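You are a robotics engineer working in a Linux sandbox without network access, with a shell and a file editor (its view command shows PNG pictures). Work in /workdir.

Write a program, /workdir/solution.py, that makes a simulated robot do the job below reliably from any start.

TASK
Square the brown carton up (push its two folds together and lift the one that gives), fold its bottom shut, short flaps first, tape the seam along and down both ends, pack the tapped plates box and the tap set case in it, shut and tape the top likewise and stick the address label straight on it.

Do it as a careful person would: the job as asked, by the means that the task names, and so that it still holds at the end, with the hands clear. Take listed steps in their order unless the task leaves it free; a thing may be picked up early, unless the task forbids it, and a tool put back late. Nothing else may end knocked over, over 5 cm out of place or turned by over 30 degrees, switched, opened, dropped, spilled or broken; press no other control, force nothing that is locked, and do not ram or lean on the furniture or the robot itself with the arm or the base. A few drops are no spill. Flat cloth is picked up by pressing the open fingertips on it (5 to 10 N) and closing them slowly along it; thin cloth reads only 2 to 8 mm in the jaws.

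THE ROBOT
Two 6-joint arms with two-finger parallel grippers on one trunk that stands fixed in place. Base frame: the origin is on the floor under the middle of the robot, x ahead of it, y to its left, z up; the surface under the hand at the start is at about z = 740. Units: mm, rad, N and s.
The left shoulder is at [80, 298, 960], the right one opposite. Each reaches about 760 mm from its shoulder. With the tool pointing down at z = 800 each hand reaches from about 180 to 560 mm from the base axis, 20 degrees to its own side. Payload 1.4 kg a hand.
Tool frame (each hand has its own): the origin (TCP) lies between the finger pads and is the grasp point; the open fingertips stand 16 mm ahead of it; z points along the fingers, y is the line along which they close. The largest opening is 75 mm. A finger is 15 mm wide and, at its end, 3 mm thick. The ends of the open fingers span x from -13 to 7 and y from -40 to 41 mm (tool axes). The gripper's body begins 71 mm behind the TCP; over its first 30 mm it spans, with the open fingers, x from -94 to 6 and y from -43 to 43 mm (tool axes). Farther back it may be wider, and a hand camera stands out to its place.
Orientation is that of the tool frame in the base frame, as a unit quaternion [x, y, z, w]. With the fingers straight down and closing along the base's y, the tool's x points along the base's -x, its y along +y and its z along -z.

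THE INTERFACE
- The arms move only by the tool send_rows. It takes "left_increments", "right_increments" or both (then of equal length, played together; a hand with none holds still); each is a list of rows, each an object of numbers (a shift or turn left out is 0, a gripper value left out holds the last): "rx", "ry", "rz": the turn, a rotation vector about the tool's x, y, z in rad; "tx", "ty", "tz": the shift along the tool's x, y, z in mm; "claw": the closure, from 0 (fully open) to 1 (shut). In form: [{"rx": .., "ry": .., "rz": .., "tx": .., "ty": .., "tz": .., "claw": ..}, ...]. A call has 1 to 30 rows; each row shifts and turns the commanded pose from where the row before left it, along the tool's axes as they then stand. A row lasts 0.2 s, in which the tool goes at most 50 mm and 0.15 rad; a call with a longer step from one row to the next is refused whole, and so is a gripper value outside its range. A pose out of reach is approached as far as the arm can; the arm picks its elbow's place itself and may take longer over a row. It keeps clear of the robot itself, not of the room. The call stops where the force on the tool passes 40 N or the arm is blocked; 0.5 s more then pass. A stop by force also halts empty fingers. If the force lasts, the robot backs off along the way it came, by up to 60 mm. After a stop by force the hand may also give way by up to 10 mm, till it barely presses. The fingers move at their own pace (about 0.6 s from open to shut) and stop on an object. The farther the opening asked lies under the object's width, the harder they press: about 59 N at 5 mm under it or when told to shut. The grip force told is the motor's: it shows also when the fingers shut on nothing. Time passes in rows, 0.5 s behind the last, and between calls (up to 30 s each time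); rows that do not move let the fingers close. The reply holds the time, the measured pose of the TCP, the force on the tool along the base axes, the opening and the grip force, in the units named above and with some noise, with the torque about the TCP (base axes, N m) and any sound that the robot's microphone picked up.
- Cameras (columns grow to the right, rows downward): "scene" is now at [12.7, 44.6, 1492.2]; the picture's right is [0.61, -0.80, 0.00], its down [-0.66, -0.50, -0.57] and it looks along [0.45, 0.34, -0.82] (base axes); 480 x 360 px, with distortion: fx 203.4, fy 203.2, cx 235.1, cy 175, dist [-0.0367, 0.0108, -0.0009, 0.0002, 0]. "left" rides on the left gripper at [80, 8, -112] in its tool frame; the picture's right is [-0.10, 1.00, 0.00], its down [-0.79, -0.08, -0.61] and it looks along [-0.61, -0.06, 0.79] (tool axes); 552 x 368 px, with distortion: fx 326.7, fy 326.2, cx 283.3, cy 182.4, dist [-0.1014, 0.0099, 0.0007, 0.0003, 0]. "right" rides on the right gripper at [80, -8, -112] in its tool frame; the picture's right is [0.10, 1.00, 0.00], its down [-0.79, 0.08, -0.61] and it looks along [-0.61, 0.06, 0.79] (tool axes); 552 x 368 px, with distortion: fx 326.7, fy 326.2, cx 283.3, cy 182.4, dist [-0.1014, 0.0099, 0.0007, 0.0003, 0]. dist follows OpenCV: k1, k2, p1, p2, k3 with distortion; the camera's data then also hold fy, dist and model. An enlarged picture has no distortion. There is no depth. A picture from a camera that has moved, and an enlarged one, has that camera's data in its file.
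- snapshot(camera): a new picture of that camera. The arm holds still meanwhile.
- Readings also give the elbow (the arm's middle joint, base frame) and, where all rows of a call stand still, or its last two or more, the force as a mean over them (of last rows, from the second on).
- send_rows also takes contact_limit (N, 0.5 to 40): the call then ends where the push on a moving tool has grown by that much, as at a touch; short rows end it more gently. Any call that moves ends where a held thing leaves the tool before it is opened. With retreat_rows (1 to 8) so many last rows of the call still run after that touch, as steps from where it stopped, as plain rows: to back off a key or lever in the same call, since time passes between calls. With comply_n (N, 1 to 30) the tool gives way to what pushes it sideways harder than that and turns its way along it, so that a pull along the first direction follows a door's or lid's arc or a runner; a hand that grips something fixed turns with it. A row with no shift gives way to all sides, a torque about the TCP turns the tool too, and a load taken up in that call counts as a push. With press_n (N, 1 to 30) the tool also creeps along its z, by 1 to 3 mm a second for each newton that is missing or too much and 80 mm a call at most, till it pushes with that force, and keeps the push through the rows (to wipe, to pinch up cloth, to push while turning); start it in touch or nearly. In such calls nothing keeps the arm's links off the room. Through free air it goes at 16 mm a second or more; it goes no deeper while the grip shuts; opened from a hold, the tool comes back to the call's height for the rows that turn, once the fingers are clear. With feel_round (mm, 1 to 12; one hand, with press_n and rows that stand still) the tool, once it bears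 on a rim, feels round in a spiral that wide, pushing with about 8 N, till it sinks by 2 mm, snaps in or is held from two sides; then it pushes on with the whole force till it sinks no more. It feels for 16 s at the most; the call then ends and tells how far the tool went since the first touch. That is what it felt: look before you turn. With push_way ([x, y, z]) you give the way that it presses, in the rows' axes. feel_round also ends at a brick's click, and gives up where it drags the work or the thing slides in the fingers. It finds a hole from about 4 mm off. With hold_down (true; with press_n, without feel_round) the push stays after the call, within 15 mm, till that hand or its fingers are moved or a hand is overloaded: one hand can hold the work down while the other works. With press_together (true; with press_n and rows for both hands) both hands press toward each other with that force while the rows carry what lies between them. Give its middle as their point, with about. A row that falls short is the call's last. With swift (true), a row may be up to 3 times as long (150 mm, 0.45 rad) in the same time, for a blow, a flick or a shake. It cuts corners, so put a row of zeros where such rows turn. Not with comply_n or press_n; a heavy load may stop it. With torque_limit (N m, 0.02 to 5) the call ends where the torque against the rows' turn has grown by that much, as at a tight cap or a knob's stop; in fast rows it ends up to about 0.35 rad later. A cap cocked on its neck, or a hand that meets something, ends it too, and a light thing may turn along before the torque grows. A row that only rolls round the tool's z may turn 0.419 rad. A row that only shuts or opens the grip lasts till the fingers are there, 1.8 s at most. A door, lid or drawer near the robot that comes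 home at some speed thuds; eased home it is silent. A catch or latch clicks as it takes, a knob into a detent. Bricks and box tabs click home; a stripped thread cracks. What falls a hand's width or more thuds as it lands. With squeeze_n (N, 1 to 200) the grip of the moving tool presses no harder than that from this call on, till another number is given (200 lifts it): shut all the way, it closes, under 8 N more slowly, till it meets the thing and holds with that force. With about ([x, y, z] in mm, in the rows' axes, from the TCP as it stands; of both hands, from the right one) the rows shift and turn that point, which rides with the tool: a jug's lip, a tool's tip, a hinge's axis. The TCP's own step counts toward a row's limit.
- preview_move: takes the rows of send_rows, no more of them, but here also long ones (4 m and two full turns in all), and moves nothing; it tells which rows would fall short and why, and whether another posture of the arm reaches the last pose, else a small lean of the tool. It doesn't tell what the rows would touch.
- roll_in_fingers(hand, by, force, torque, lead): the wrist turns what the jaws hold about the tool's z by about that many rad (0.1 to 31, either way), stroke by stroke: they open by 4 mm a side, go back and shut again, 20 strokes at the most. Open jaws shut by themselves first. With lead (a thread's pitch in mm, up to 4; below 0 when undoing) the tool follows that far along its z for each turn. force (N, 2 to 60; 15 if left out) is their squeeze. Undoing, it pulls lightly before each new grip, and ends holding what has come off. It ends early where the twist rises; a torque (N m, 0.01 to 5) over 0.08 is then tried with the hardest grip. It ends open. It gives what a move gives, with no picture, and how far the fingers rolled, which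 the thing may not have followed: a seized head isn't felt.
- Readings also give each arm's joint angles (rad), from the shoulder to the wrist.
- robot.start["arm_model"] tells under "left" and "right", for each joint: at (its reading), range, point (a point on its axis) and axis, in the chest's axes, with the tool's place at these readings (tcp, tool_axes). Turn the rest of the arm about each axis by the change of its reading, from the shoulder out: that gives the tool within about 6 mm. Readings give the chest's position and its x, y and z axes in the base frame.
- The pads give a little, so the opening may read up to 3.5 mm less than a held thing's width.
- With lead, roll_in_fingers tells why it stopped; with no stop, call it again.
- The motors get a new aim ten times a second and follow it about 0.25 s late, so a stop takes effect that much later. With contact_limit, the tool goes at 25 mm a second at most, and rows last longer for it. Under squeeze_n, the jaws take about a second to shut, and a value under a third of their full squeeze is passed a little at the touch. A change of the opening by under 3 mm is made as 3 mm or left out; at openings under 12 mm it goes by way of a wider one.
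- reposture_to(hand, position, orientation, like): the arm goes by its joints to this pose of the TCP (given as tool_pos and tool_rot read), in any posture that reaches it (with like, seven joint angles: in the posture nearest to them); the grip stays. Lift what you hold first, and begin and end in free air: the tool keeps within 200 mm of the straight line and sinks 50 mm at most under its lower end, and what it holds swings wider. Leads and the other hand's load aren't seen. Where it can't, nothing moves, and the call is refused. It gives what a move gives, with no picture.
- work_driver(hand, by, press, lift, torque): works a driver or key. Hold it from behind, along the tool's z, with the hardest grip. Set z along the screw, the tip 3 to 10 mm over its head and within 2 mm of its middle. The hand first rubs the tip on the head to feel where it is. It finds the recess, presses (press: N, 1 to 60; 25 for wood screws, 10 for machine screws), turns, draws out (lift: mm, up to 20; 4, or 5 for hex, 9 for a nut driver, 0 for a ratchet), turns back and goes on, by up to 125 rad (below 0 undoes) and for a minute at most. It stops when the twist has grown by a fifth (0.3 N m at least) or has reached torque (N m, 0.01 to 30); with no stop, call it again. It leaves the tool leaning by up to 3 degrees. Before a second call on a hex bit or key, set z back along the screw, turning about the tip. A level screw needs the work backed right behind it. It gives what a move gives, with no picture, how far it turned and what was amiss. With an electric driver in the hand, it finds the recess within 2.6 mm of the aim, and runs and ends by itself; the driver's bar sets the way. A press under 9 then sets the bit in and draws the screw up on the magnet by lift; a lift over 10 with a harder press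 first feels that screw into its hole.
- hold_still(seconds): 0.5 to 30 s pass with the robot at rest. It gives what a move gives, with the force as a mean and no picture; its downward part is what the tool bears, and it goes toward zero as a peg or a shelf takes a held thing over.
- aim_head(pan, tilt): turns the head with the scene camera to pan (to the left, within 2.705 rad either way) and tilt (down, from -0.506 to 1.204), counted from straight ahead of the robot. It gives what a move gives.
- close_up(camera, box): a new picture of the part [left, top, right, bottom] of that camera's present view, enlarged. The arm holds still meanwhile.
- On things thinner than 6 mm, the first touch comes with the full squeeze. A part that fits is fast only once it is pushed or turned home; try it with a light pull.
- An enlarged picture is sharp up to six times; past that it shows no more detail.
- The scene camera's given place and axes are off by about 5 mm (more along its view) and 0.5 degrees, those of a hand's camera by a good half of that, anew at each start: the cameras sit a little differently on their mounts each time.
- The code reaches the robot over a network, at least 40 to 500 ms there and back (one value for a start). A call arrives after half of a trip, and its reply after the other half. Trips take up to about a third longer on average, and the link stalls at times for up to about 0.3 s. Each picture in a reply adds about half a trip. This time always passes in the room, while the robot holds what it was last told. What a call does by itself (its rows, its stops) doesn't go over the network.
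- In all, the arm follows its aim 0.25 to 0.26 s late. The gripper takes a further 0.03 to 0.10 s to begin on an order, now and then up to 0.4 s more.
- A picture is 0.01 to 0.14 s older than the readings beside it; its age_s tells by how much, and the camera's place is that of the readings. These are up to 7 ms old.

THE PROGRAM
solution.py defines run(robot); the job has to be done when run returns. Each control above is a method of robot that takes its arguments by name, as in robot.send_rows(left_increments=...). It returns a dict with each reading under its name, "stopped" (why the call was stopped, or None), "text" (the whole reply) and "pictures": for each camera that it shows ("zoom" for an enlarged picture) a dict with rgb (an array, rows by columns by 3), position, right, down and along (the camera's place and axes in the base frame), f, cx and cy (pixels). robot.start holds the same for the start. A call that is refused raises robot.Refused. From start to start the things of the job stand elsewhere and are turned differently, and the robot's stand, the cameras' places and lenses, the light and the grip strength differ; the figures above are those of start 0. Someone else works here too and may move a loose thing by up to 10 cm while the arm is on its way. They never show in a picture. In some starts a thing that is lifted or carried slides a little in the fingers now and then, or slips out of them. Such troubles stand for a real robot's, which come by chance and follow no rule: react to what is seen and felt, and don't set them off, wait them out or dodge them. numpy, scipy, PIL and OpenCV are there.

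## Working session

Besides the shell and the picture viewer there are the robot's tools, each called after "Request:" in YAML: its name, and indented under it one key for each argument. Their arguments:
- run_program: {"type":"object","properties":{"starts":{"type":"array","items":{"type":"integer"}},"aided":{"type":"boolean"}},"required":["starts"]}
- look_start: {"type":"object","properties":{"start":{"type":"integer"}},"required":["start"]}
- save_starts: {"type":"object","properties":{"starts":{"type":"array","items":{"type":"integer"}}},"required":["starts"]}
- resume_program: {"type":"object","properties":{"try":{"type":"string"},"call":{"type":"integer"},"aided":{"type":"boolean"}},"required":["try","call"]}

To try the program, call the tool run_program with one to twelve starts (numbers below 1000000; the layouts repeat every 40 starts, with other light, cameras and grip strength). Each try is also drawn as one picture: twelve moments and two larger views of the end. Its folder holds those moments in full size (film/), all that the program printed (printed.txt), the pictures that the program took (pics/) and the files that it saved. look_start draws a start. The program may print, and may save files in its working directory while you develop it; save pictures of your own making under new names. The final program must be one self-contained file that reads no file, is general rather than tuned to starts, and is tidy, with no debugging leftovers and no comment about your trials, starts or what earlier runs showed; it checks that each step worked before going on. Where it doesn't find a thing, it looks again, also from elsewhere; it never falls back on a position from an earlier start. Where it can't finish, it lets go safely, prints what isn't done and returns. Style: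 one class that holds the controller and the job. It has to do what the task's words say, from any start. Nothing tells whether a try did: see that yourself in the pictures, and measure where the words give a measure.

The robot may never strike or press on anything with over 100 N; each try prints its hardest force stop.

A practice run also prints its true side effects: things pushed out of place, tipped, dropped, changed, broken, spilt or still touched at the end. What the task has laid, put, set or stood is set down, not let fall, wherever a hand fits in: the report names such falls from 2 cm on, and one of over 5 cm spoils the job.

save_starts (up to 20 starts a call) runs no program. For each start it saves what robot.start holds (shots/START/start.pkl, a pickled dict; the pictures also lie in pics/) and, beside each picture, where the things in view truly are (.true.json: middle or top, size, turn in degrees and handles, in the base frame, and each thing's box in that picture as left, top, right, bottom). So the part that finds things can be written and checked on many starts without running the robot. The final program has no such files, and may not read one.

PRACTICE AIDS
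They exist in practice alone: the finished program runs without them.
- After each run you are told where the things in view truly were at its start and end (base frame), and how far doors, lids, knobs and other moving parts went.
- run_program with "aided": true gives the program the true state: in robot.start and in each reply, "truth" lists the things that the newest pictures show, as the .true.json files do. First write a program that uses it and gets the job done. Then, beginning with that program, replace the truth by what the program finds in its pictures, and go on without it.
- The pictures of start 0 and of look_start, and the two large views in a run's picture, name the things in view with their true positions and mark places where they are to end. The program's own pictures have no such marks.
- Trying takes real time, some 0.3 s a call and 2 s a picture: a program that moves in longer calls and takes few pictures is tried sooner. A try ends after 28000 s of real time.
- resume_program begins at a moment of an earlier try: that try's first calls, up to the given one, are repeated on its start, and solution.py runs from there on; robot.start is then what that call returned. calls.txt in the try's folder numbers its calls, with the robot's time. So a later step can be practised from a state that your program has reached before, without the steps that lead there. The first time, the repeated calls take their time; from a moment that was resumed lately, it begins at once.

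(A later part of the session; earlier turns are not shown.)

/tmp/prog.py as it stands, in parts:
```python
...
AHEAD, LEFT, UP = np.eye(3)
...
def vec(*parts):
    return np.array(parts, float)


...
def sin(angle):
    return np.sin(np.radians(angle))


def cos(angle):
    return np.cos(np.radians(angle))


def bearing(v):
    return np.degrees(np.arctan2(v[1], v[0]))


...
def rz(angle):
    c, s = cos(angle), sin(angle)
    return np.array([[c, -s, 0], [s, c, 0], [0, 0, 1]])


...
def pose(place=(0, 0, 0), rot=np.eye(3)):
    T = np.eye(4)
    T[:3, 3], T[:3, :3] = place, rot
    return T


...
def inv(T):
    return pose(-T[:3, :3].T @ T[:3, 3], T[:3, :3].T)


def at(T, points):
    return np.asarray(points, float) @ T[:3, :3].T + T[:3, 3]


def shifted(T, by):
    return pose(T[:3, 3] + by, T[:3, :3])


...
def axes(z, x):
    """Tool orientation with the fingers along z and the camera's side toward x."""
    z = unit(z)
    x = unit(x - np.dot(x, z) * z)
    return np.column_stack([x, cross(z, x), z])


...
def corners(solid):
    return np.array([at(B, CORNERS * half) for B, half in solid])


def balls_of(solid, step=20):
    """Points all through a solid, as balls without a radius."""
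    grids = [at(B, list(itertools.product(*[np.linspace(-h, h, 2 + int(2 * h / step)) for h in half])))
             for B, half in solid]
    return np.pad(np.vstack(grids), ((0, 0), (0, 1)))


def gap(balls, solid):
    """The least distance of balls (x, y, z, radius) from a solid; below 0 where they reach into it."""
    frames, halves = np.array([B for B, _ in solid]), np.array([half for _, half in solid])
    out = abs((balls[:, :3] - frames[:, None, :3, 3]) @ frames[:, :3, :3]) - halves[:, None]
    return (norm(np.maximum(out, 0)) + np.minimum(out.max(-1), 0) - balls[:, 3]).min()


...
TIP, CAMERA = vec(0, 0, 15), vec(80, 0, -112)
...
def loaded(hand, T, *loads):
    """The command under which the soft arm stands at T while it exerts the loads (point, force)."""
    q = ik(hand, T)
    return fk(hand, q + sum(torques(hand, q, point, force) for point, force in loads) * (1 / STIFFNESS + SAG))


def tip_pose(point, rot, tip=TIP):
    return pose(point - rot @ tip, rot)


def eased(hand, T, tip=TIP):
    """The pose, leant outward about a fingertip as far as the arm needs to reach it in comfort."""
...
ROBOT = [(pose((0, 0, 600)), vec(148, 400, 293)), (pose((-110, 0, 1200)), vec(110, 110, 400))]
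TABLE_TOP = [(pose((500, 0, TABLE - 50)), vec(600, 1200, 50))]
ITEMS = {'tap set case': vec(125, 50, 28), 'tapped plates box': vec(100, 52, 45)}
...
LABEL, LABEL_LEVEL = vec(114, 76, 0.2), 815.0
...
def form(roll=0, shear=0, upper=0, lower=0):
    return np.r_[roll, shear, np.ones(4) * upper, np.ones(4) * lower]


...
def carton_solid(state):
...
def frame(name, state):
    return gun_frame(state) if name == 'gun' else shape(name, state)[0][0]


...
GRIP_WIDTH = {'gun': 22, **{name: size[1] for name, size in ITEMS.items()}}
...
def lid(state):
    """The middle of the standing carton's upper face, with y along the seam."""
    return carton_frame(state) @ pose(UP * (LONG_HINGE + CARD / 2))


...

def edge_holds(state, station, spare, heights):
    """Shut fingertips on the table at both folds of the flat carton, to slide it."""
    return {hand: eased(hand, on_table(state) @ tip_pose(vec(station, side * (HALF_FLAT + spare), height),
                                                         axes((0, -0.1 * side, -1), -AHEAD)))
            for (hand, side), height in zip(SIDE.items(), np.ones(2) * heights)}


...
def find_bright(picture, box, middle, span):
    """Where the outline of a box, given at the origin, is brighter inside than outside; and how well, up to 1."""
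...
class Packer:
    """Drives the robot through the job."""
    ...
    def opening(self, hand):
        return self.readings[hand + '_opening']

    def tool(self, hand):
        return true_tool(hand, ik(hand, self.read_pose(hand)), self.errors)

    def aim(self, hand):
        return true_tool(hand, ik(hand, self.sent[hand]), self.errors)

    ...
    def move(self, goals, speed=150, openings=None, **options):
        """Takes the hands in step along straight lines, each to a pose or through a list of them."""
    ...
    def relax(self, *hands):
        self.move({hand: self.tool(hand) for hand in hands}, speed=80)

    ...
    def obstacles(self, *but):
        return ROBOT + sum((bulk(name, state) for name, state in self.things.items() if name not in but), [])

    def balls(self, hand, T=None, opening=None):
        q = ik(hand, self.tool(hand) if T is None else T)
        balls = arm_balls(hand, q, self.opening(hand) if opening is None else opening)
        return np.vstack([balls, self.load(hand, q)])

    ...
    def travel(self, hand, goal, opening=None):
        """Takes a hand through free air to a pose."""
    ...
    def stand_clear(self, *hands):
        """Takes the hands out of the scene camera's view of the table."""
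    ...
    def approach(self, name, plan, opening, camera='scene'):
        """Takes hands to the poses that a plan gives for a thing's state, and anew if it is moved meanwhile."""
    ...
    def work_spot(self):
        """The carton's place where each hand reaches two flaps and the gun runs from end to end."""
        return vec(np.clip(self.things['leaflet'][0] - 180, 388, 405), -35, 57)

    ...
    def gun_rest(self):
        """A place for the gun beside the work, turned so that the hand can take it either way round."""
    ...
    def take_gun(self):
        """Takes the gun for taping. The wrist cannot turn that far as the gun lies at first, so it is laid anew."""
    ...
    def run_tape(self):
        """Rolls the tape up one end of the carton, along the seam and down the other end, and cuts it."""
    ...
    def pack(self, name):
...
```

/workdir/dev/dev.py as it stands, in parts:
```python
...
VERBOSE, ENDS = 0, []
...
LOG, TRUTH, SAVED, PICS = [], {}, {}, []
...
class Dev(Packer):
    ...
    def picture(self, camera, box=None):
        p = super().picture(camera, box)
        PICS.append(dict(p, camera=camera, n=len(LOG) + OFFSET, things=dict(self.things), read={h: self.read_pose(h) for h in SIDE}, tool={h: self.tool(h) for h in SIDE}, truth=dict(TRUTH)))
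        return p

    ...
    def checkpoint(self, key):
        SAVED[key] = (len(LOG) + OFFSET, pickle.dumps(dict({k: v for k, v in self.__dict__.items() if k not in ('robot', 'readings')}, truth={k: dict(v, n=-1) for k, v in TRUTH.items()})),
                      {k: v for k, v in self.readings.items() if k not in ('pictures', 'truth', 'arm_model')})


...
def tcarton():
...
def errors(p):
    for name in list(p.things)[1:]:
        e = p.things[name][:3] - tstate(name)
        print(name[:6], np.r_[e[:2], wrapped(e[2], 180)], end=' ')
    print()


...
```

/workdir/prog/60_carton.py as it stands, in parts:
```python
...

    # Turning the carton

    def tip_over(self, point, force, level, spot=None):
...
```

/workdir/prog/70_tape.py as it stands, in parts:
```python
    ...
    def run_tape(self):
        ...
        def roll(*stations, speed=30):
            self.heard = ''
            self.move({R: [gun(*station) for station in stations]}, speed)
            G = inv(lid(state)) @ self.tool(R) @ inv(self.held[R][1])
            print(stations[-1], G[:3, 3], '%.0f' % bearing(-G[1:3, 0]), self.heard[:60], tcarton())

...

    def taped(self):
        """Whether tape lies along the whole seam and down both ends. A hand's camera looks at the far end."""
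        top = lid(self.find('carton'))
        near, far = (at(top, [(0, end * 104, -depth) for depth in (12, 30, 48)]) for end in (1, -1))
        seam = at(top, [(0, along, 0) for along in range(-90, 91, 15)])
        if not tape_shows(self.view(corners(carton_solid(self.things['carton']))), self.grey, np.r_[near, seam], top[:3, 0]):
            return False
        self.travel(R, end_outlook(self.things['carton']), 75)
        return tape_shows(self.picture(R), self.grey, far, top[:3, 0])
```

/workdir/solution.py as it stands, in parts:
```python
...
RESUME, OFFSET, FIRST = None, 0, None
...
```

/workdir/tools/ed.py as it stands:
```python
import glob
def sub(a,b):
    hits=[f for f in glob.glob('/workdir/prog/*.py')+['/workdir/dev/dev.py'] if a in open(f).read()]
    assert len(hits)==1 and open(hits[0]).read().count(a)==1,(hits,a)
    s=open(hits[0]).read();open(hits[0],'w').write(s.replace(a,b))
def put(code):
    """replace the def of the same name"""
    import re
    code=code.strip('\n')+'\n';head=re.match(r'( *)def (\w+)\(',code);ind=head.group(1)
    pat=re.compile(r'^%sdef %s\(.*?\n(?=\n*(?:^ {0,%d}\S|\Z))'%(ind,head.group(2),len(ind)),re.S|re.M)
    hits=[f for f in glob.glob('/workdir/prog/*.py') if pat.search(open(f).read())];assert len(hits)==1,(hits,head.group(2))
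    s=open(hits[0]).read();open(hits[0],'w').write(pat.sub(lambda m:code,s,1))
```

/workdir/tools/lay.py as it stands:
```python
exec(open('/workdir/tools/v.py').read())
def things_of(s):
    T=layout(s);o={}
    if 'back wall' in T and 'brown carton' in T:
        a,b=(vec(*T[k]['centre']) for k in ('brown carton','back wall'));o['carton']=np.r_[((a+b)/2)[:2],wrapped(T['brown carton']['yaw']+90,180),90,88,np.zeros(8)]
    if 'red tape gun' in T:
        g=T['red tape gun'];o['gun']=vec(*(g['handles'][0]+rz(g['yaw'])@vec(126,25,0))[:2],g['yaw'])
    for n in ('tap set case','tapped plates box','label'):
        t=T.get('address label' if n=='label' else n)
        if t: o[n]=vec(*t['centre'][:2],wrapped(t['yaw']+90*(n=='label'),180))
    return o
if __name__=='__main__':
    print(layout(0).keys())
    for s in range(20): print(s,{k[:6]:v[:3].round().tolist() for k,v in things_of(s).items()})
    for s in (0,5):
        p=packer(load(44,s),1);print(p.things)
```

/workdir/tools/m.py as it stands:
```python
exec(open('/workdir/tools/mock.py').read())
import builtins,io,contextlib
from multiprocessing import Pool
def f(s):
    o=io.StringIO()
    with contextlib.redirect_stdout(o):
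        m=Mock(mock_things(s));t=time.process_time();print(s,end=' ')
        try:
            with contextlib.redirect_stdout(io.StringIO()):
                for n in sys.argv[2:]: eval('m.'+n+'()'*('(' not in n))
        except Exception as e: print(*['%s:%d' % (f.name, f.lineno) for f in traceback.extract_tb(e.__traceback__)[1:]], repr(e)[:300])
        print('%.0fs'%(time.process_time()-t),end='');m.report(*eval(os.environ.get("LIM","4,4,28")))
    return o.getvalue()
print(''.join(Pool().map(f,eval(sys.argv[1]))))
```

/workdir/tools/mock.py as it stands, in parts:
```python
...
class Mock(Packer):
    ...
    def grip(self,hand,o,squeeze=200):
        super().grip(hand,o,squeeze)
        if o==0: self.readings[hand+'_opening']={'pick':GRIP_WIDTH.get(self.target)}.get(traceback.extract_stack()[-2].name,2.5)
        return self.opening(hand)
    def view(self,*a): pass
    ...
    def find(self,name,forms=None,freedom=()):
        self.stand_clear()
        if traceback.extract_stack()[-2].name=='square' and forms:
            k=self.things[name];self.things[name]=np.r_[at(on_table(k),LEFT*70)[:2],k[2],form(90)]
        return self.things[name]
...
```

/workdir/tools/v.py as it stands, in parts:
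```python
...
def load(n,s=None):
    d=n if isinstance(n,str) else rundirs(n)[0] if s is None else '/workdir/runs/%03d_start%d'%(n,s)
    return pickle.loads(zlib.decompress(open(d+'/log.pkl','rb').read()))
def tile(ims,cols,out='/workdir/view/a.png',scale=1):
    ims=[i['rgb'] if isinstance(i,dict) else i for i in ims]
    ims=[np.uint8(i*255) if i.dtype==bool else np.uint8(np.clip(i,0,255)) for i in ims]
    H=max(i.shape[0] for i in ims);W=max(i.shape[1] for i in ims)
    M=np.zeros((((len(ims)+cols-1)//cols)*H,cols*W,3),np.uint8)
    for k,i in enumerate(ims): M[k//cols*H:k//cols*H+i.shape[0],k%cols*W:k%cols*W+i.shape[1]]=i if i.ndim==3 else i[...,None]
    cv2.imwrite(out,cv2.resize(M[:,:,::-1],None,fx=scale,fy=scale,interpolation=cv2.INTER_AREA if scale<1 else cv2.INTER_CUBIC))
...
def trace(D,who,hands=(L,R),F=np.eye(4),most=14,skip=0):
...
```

View /workdir/view/a.png

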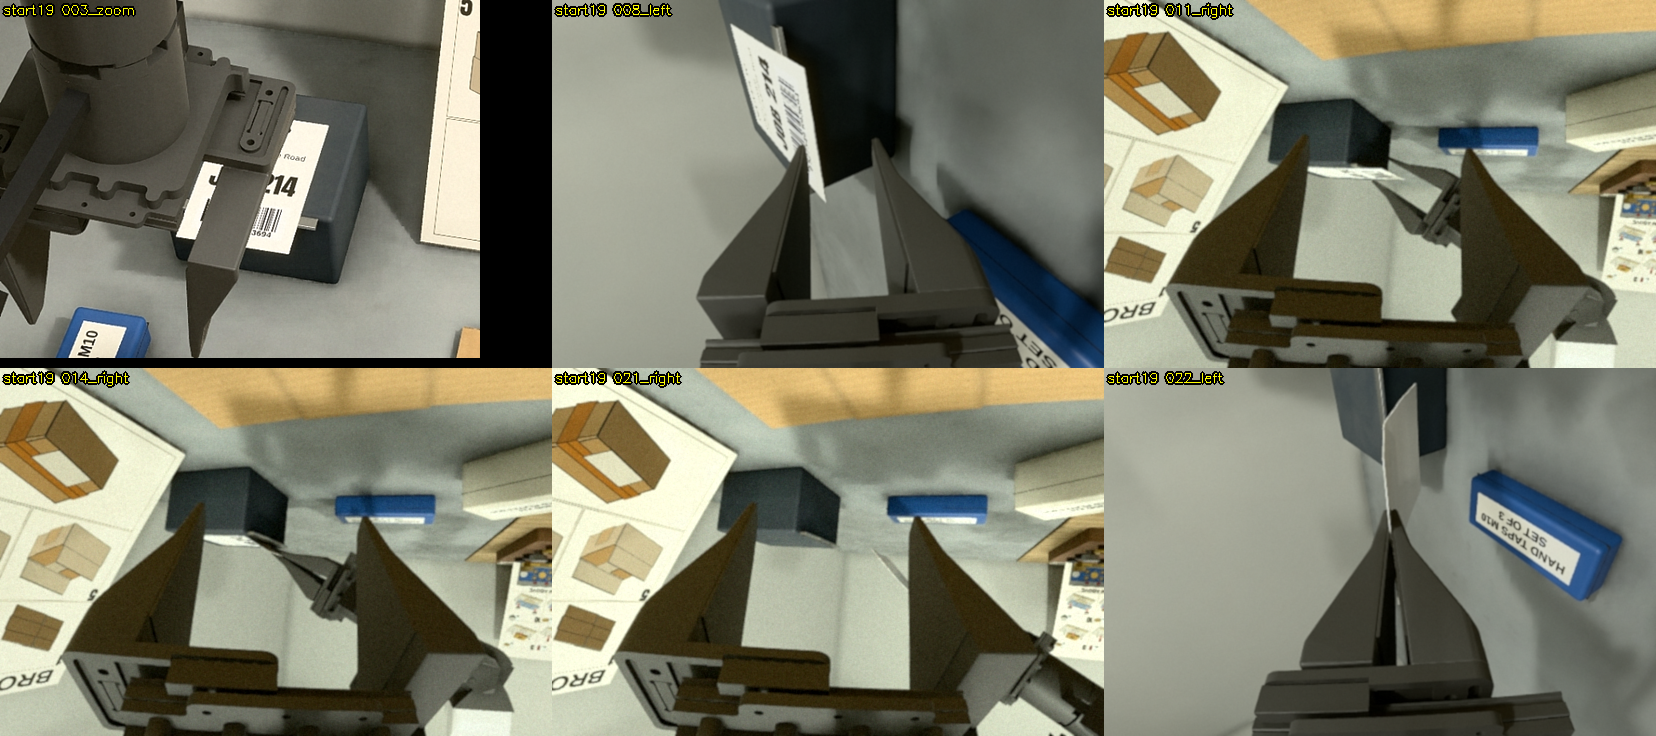

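```bash
cd /workdir && cat > /tmp/e.py <<'E'
exec(open('tools/ed.py').read())
sub('''def edge_holds(''','''def label_grip(pitch):
    """The tool's pose in the label's frame, with the fingers above and below its near edge."""
    return tip_pose(vec(14 - LABEL[0] / 2, 0, 0), axes((cos(pitch), 0, -sin(pitch)), -LEFT))


def label_place(state):
    """The label's frame on the carton: lengthwise on one half of the top, as the leaflet shows it."""
    return lid(state) @ pose((26, 0, 0), rz(-90))


def laying(state, angle, back=0):
    """The left hand with the label, which rises at an angle from its far edge on the carton."""
    return label_place(state) @ pose((99 - 99 * cos(angle) - back, 0, 4 + 99 * sin(angle))) @ label_grip(26)


def rubbing(state, along, across=0, height=0, force=0):
    """The right hand's shut fingertips on the label."""
    T = eased(R, label_place(state) @ tip_pose(vec(along, across, height + 2), axes((-0.3, 0.4, -0.87), -LEFT)))
    return loaded(R, T, (at(T, TIP), -UP * force))


def edge_holds(''')
E
python3 /tmp/e.py
cat > prog/85_label.py <<'E'

    # Labelling

    def take_label(self):
        def handiest(state):
            def room(pitch):
                poses = [frame('label', state) @ pose(by) @ label_grip(pitch) for by in ((0, 0, 0), (-30, 0, 8))]
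                return min(self.room(L, poses, 30, self.obstacles('label') + TABLE_TOP), 12)

            return label_grip(max(range(14, 51, 4), key=room))

        def near(state, *by):
            return frame('label', state) @ pose(by) @ handiest(state)

        self.find('label')
        state = self.approach('label', lambda state: {L: near(state, -30, 0, 8)}, 30)
        self.move({L: near(state, 0, 0, 0)}, 40)
        self.grip(L, 0)
        print(tlabel(), self.opening(L), (self.aim(L) - self.tool(L))[:3, 3])
        self.move({L: [near(state, -back, 0, up) for back, up in ((10, 4), (30, 18), (55, 50), (70, 100))]}, 40)
        self.held[L] = 'label', label_grip(-14)
        print(tlabel())

    def stick_label(self):
        self.find('carton')
        state = self.approach('carton', lambda state: {L: shifted(laying(state, 40), UP * 25)}, None)
        self.picture(L)
        self.move({L: [laying(state, angle) for angle in range(40, -1, -8)]}, 30)
        print(tlabel(), tcarton())
        self.travel(R, rubbing(state, 20, height=35), 0)
        self.move({R: rubbing(state, 20, force=8)}, 30)
        print(tlabel(), tcarton())
        self.view(corners(carton_solid(state)))
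        self.move({L: [laying(state, 3)] * 4}, 30, {L: 14})
        del self.held[L]
        self.move({L: [laying(state, 3, 35), laying(state, 30, 50)]}, 30)
        print(tlabel(), tcarton())
        self.stand_clear(L)
        for across in (0, -24, 24):
            self.move({R: [rubbing(state, along, across, force=8) for along in (0, -49, 0, 49, 0)]}, 60)
        self.move({R: rubbing(state, 0, height=40)}, 80)
        print(tlabel(), tcarton())
        self.find('carton')
E
cat >> dev/dev.py <<'E'


def tlabel():
    t = TRUTH.get('address label')
    return t and '%s yaw %s tilt %s z %s%s' % (t['centre'], t['yaw'], t['tilt'], t['foot_top_z'], ' STALE' * (t['n'] != len(LOG)))
E
cat >> tools/mock.py <<'E'
tlabel=lambda:''
def shut(self):
    self.things['carton']=np.r_[self.work_spot()+(8,-5,-4),form(0,0,90,90)];[self.things.pop(n,0) for n in ITEMS]
Mock.shut=shut
E
OMP_NUM_THREADS=1 python3 tools/m.py "range(20)" shut take_label stick_label | grep -v "'label'" | tr -d '\n'; ./show stand_clear >/dev/null; cat > exp/d4.py <<'E'
def experiment(p):
    p.take_label();p.checkpoint(20);p.stick_label();p.checkpoint(21)
E
./build -r 057_start0 19 exp/d4.py
```

```text
0 1s     ('stand_clear:939', 'left') [ 1.2 23.4 91.8]      ('stick_label:1506', 'left') [24.4 68.9 26. ] 1 1s     ('stick_label:1506', 'left') [24.4 68.9 26. ] 2 1s     ('stick_label:1506', 'left') [21.1 57.  26.5] 3 1s     ('stand_clear:939', 'left') [ 3.5 35.5 91.9]      ('stick_label:1506', 'left') [21.1 57.  26.5] 4 1s     ('stick_label:1506', 'left') [24.4 68.9 26. ] 5 1s     ('stick_label:1506', 'left') [24.4 68.9 26. ] 6 1s     ('stick_label:1506', 'left') [24.4 68.9 26. ] 7 1s     ('stick_label:1506', 'left') [24.4 68.9 26. ] 8 1s     ('stick_label:1506', 'left') [24.4 68.9 26. ] 9 1s     ('stick_label:1506',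 'left') [24.4 68.9 26. ] 10 1s     ('stick_label:1506', 'left') [24.4 68.9 26. ] 11 1s     ('stick_label:1506', 'left') [23.4 65.1 26.1] 12 1s     ('stick_label:1506', 'left') [24.4 68.9 26. ] 13 1s     ('stick_label:1506', 'left') [24.4 68.9 26. ] 14 1s     ('stick_label:1506', 'left') [24.4 68.9 26. ] 15 1s     ('stick_label:1506', 'left') [24.4 68.9 26. ] 16 1s     ('stick_label:1506', 'left') [21.1 57.  26.5] 17 1s     ('stick_label:1506', 'left') [21.1 57.  26.5] 18 1s     ('stick_label:1506', 'left') [24.4 68.9 26. ] 19 1s     ('stick_label:1506', 'left') [21.1 57.  26.5] resume 057_start0 576
```

```bash
cd /workdir && sed -i 's/rubbing(state, 20, /rubbing(state, -5, /' prog/85_label.py && ./build -r 057_start0 19 exp/d4.py
```

```text
resume 057_start0 576
```

Request:
resume_program:
  try: "057_start0"
  call: 576
  aided: true

```text
start 0: the program ran to its end; ended at 1272 s after 35 calls; force stops 0; side effects: none; picture: runs/059_start0/film.png
truly, at the start (base frame, mm): brown carton middle [467.0, 84.0, 742.0], turned -106.0 degrees; tapped plates box middle [304.0, 335.0, 762.0], turned 59.0 degrees; brown carton inside top [429.0, 95.0, 813.0], turned -106.0 degrees; tap set case middle [484.0, 260.0, 754.0], turned 171.0 degrees; address label middle [638.0, 216.0, 815.0], turned -59.0 degrees; brown carton back bottom flap middle [350.0, -28.0, 751.0], turned to 0.0 degrees (shut 90.0, open 0.0); brown carton back wall middle [429.0, -51.0, 751.0], turned to 178.0 degrees (shut 90.0, open 0.0); brown carton front bottom flap middle [389.0, 106.0, 742.0], turned to 0.0 degrees (shut 90.0, open 0.0); brown carton left bottom flap middle [401.0, 134.0, 748.0], turned to 0.0 degrees (shut 90.0, open 0.0); brown carton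 back top flap middle [507.0, -73.0, 751.0], turned to 0.0 degrees (shut 90.0, open 0.0); brown carton left wall middle [475.0, 113.0, 748.0], turned to 2.0 degrees (shut 90.0, open 0.0); thick washer middle [213.0, 501.0, 774.0], turned 0.0 degrees; brown carton front top flap middle [545.0, 61.0, 742.0], turned to 0.0 degrees (shut 90.0, open 0.0); brown carton left top flap middle [550.0, 92.0, 748.0], turned to 0.0 degrees (shut 90.0, open 0.0); jig parts board middle [183.0, 615.0, 759.0], turned 0.0 degrees; label feeder middle [660.0, 229.0, 777.0], turned -59.0 degrees
truly, at the end (base frame, mm): brown carton middle [499.0, 21.0, 787.0], turned -44.0 degrees; address label middle [471.0, -15.0, 836.0], turned -133.0 degrees
truly, parts that move: brown carton back bottom flap turns from 90 (shut) to 0 (open) degrees: 0 at the start, 0 to 0 on the way, 0 at the end; brown carton back wall turns from 90 (shut) to 0 (open) degrees: 178 at the start, 92.7 to 178 on the way, 92.7 at the end; brown carton front bottom flap turns from 90 (shut) to 0 (open) degrees: 0 at the start, 0 to 0 on the way, 0 at the end; brown carton left bottom flap turns from 90 (shut) to 0 (open) degrees: 0 at the start, 0 to 0 on the way, 0 at the end; brown carton back top flap turns from 90 (shut) to 0 (open) degrees: 0 at the start, 0 to 90.4 on the way, 90.2 at the end; brown carton left wall turns from 90 (shut) to 0 (open) degrees: 2 at the start, 2 to 87.3 on the way, 87.3 at the end; brown carton front top flap turns from 90 (shut) to 0 (open) degrees: 0 at the start, 0 to 90.4 on the way, 90.4 at the end; brown carton left top flap turns from 90 (shut) to 0 (open) degrees: 0 at the start, 0 to 90.1 on the way, 90 at the end
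  there? label scene True [0.2 0.2 0.1] 0.83 pic 2
[638.0, 216.0, 820.0] yaw -59.0 tilt 0 z [815.0, 824.0] 0.3 [-0.2  0.8 -4.9]
[574.0, 180.0, 895.0] yaw -59.0 tilt 29 z [871.0, 920.0]
[436.0, -26.0, 843.0] yaw -129.0 tilt 0 z [834.0, 852.0] [417. -45. 787.] yaw 51 tilt 90 wall [87.3] 
[436.0, -26.0, 843.0] yaw -129.0 tilt 0 z [834.0, 852.0] [417. -45. 787.] yaw 51 tilt 90 wall [87.3] 
[435.0, -25.0, 837.0] yaw -129.0 tilt 0 z [834.0, 839.0] [417. -45. 787.] yaw 51 tilt 90 wall [87.3] 
[471.0, -15.0, 836.0] yaw -133.0 tilt 0 z [834.0, 837.0] [451.5 -33.5 787. ] yaw 46 tilt 90 wall [87.3] 
calls 35 pics 12 cpu 3
```

```bash
cd /workdir && cat > /tmp/a.py <<'E'
exec(open('tools/v.py').read())
D=load(59);P=D['pics']
tile([P[i] for i in (2,5,6,7,9)],3)
trace(D,'stick_label',(R,),most=12,skip=3)
E
python3 /tmp/a.py
```

```text
593 move r [ 261.6 -490.6  996.7] d[ 0.2  2.6 -3.5] F[ 1. -1.  0.] o42
594 travel r [421.8 -22.1 874.3] d[-1.5  2.  -1.7] F[-1. -2. -0.] o0
595 move r [419.  -29.9 837.2] d[ -2.5  -1.4 -12.3] F[ 0. -2. 15.] o0
597 move r [418.9 -29.7 837. ] d[ -2.5  -1.5 -12.1] F[ 1. -2. 12.] o0
598 move r [419.  -29.6 837. ] d[ -2.6  -1.6 -12.1] F[ 1. -3. 14.] o0
599 travel r [419.  -29.6 837. ] d[ -2.6  -1.6 -12.1] F[ 1. -2. 13.] o0
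600 move r [441.2 -43.8 836.4] d[-20.9   9.5 -11.5] F[ 5. -9. 18.] o0
601 move r [428.2 -60.8 837. ] d[-22.8   8.1 -11.3] F[ 5. -8. 18.] o0
602 move r [456.3 -24.2 835.9] d[-21.    8.4 -12.1] F[ 4. -8. 19.] o0
603 move r [428.5 -26.6 877. ] d[-4.3  3.3  0.6] F[-1. -1. -1.] o0
604 travel r [ 263.9 -489.9  997.2] d[-2.1  1.9 -4. ] F[ 1. -0.  1.] o0
```

View /workdir/view/a.png

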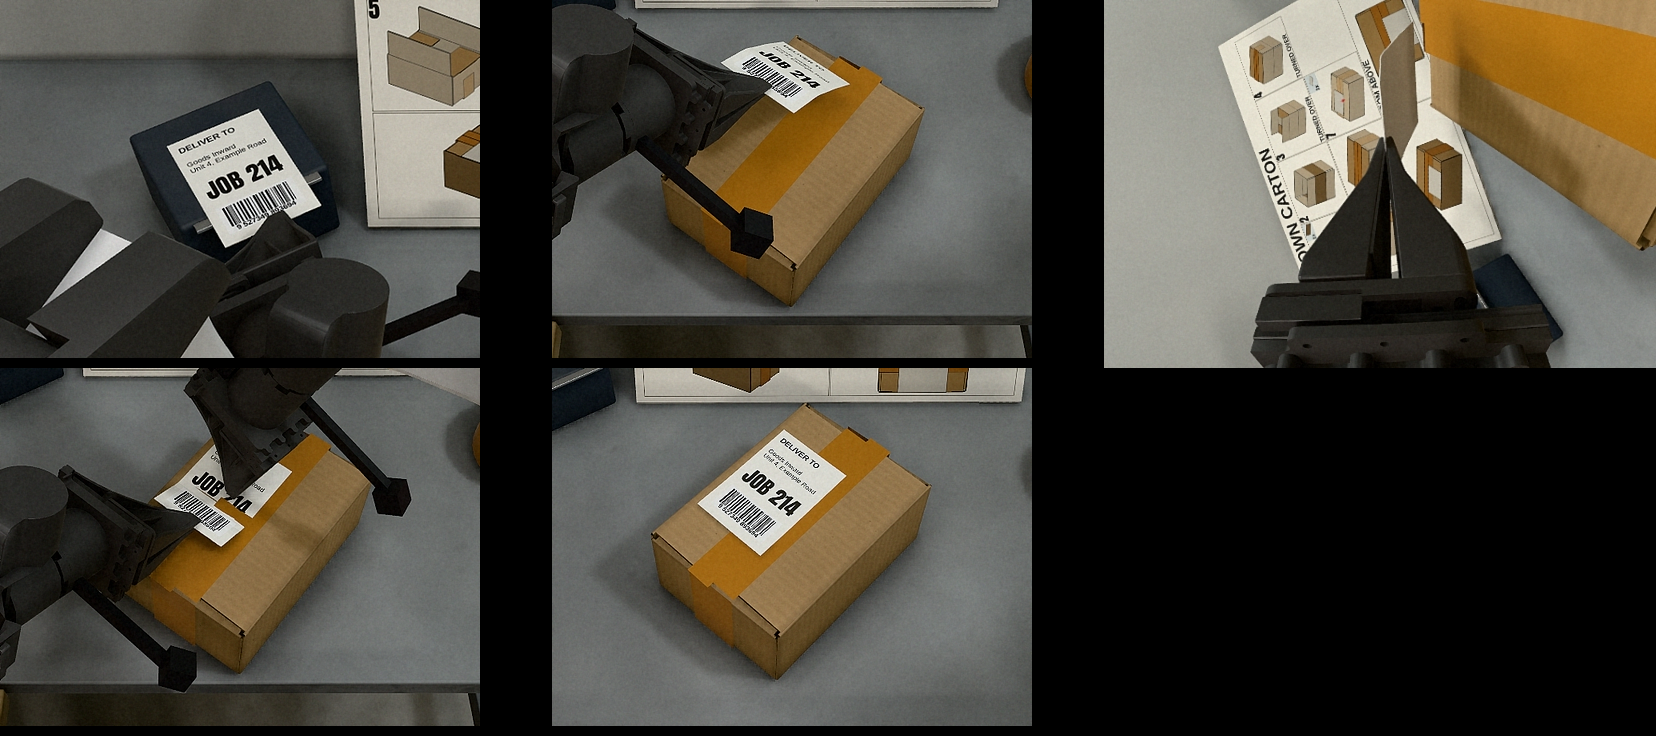

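```bash
cd /workdir
cat > /tmp/e.py <<'E'
import re,glob
for f in glob.glob('prog/*.py'):
    s=open(f).read();s=re.sub(r'^ *print\(.*\n','',s,flags=re.M);open(f,'w').write(s)
exec(open('tools/ed.py').read())
sub("            G = inv(lid(state)) @ self.tool(R) @ inv(self.held[R][1])\n","")
put('''
def rubbing(state, along, across=0, height=0, force=0):
    """The right hand's shut fingertips on the label."""
    T = eased(R, label_place(state) @ tip_pose(vec(along, across, height + 4), axes((-0.3, 0.4, -0.87), -LEFT)))
    return loaded(R, T, (at(T, TIP), -UP * force))
''')
sub("def rubbing(","def dabbing(")
put('''
    def stick_label(self):
        """Lays the label down from its far edge on, and holds it there while the fingers draw out from under it."""
        self.find('carton')
        state = self.approach('carton', lambda state: {L: shifted(laying(state, 40), UP * 25)}, None)
        self.move({L: [laying(state, angle) for angle in range(40, -1, -8)]}, 30)
        self.travel(R, dabbing(state, -5, height=35), 0)
        self.move({R: dabbing(state, -5, force=7)}, 30)
        del self.held[L]
        self.move({L: [laying(state, 3)] * 4}, 30, {L: 14})
        self.move({L: [laying(state, 3, 35), laying(state, 30, 50)]}, 30)
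        self.move({R: dabbing(state, -5, height=40)}, 80)

    def press_label(self):
        self.find('carton')
        state = self.approach('carton', lambda state: {R: dabbing(state, 0, height=40)}, 0)
        self.move({R: [dabbing(state, along, across, *dab) for across in (0, -25, 25)
                       for along in (10, 29, 48, -10, -29, -48) for dab in ((12, 0), (0, 8), (0, 8), (0, 8), (12, 0))]}, 60)
        self.move({R: dabbing(state, -48, 25, 40)}, 80)
        place = label_place(self.find('carton'))
        middle = np.r_[place[:2, 3], bearing(place[:, 0])]
        seen, fit = find_bright(self.view(corners([(place, LABEL / 2)])), (pose(UP * place[2, 3]), LABEL / 2),
                                middle, (30, 30, 25))
        print('label', seen - middle, fit)
        if fit < 0.45 or abs(seen[2] - middle[2]) > 6:
            raise RuntimeError('the label is not straight on the carton')

    def label(self):
        self.take_label()
        self.stick_label()
''')
sub('''    def taped(self):''','''    def tape(self):
        self.take_gun()
        self.run_tape()
        self.put(R, self.gun_rest())
        if not self.taped():
            raise RuntimeError('the tape has a gap')

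    def taped(self):''')
sub('''    # Turning the carton
''','''    # Turning the carton
''')
E
python3 /tmp/e.py
cat > prog/90_job.py <<'E'

    # The job

    def let_go(self):
        """Draws the hands out of a step that has gone wrong, and sets down what they still hold."""
        for hand in (R, L):
            name = self.held.get(hand, [None])[0]
            if name in GRIP_WIDTH and self.opening(hand) < GRIP_WIDTH[name] - 10:
                del self.held[hand]
            self.relax(hand)
            if hand not in self.held:
                self.grip(hand, self.opening(hand) + 8)
        for hand in (R, L):
            way = [eased(hand, shifted(self.aim(hand), UP * 20))]
            while len(way) < 10 and gap(self.balls(hand, way[-1]), self.obstacles()[len(ROBOT):] + TABLE_TOP) < 20:
                way.append(eased(hand, shifted(way[-1], UP * 20)))
            self.move({hand: way}, 60)
            self.stand_clear(hand)
        for hand, (name, _) in list(self.held.items()):
            if name == 'gun':
                self.put(hand, self.gun_rest())
            elif name in ITEMS:
                self.put(hand, self.parking_place(name, balls_of(carton_solid(self.things['carton']))))

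    def attempt(self, step):
        """Whether a step works within a few tries."""
        for _ in range(3):
            try:
                step()
                return True
            except (RuntimeError, self.robot.Refused) as trouble:
                print(f'Trouble: {trouble}')
            try:
                self.let_go()
            except (RuntimeError, self.robot.Refused) as trouble:
                print(f'Trouble while letting go: {trouble}')
        return False

    def steps(self):
        return [('find the things', self.calibrate),
                ('square the carton', self.square),
                ('stand it bottom up', self.stand_up),
                ('move it to the work spot', self.settle),
                ('fold the first bottom flap', self.crease_short),
                ('fold the other bottom flaps', self.fold_rest),
                ('tape the bottom', self.tape),
                ('turn the carton upright', self.turn_upright),
                ('move it back to the work spot', self.settle),
                *((f'pack the {name}', lambda name=name: self.pack(name)) for name in ITEMS),
                ('fold the first top flap', self.crease_short),
                ('fold the other top flaps', self.fold_rest),
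                ('tape the top', self.tape),
                ('put the tape gun back', self.return_gun),
                ('stick the label on', self.label),
                ('press the label down', self.press_label)]

    def work(self):
        steps = self.steps()
        while steps and self.attempt(steps[0][1]):
            del steps[0]
        print('Not done: ' + '; '.join(task for task, _ in steps) if steps else 'The carton is packed, taped and labelled.')


def run(robot):
    Packer(robot).work()
E
cat > exp/d5.py <<'E'
def experiment(p):
    first=FIRST or 0
    for k,(task,step) in list(enumerate(p.steps()))[first:LAST]:
        ENDS[:]=['bottom']*(k in (4,5,6))+['top']*(k in (11,12,13))
        def logged():
            try: step()
            except Exception as e:
                print('  #%d'%(len(LOG)+OFFSET),*['%s:%d' % (f.name, f.lineno) for f in traceback.extract_tb(e.__traceback__)[1:]],tcarton());raise
        ok=p.attempt(logged)
        p.checkpoint(k+1)
        if k==0: errors(p)
        elif k in (1,4,6,11,13,16) or not ok: print(k,tcarton(),tlabel() if k>14 else '')
        if not ok: print('FAILED',task);return
    print('DONE')
LAST=99
E
./build exp/d5.py
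```

```text
(no output)
```

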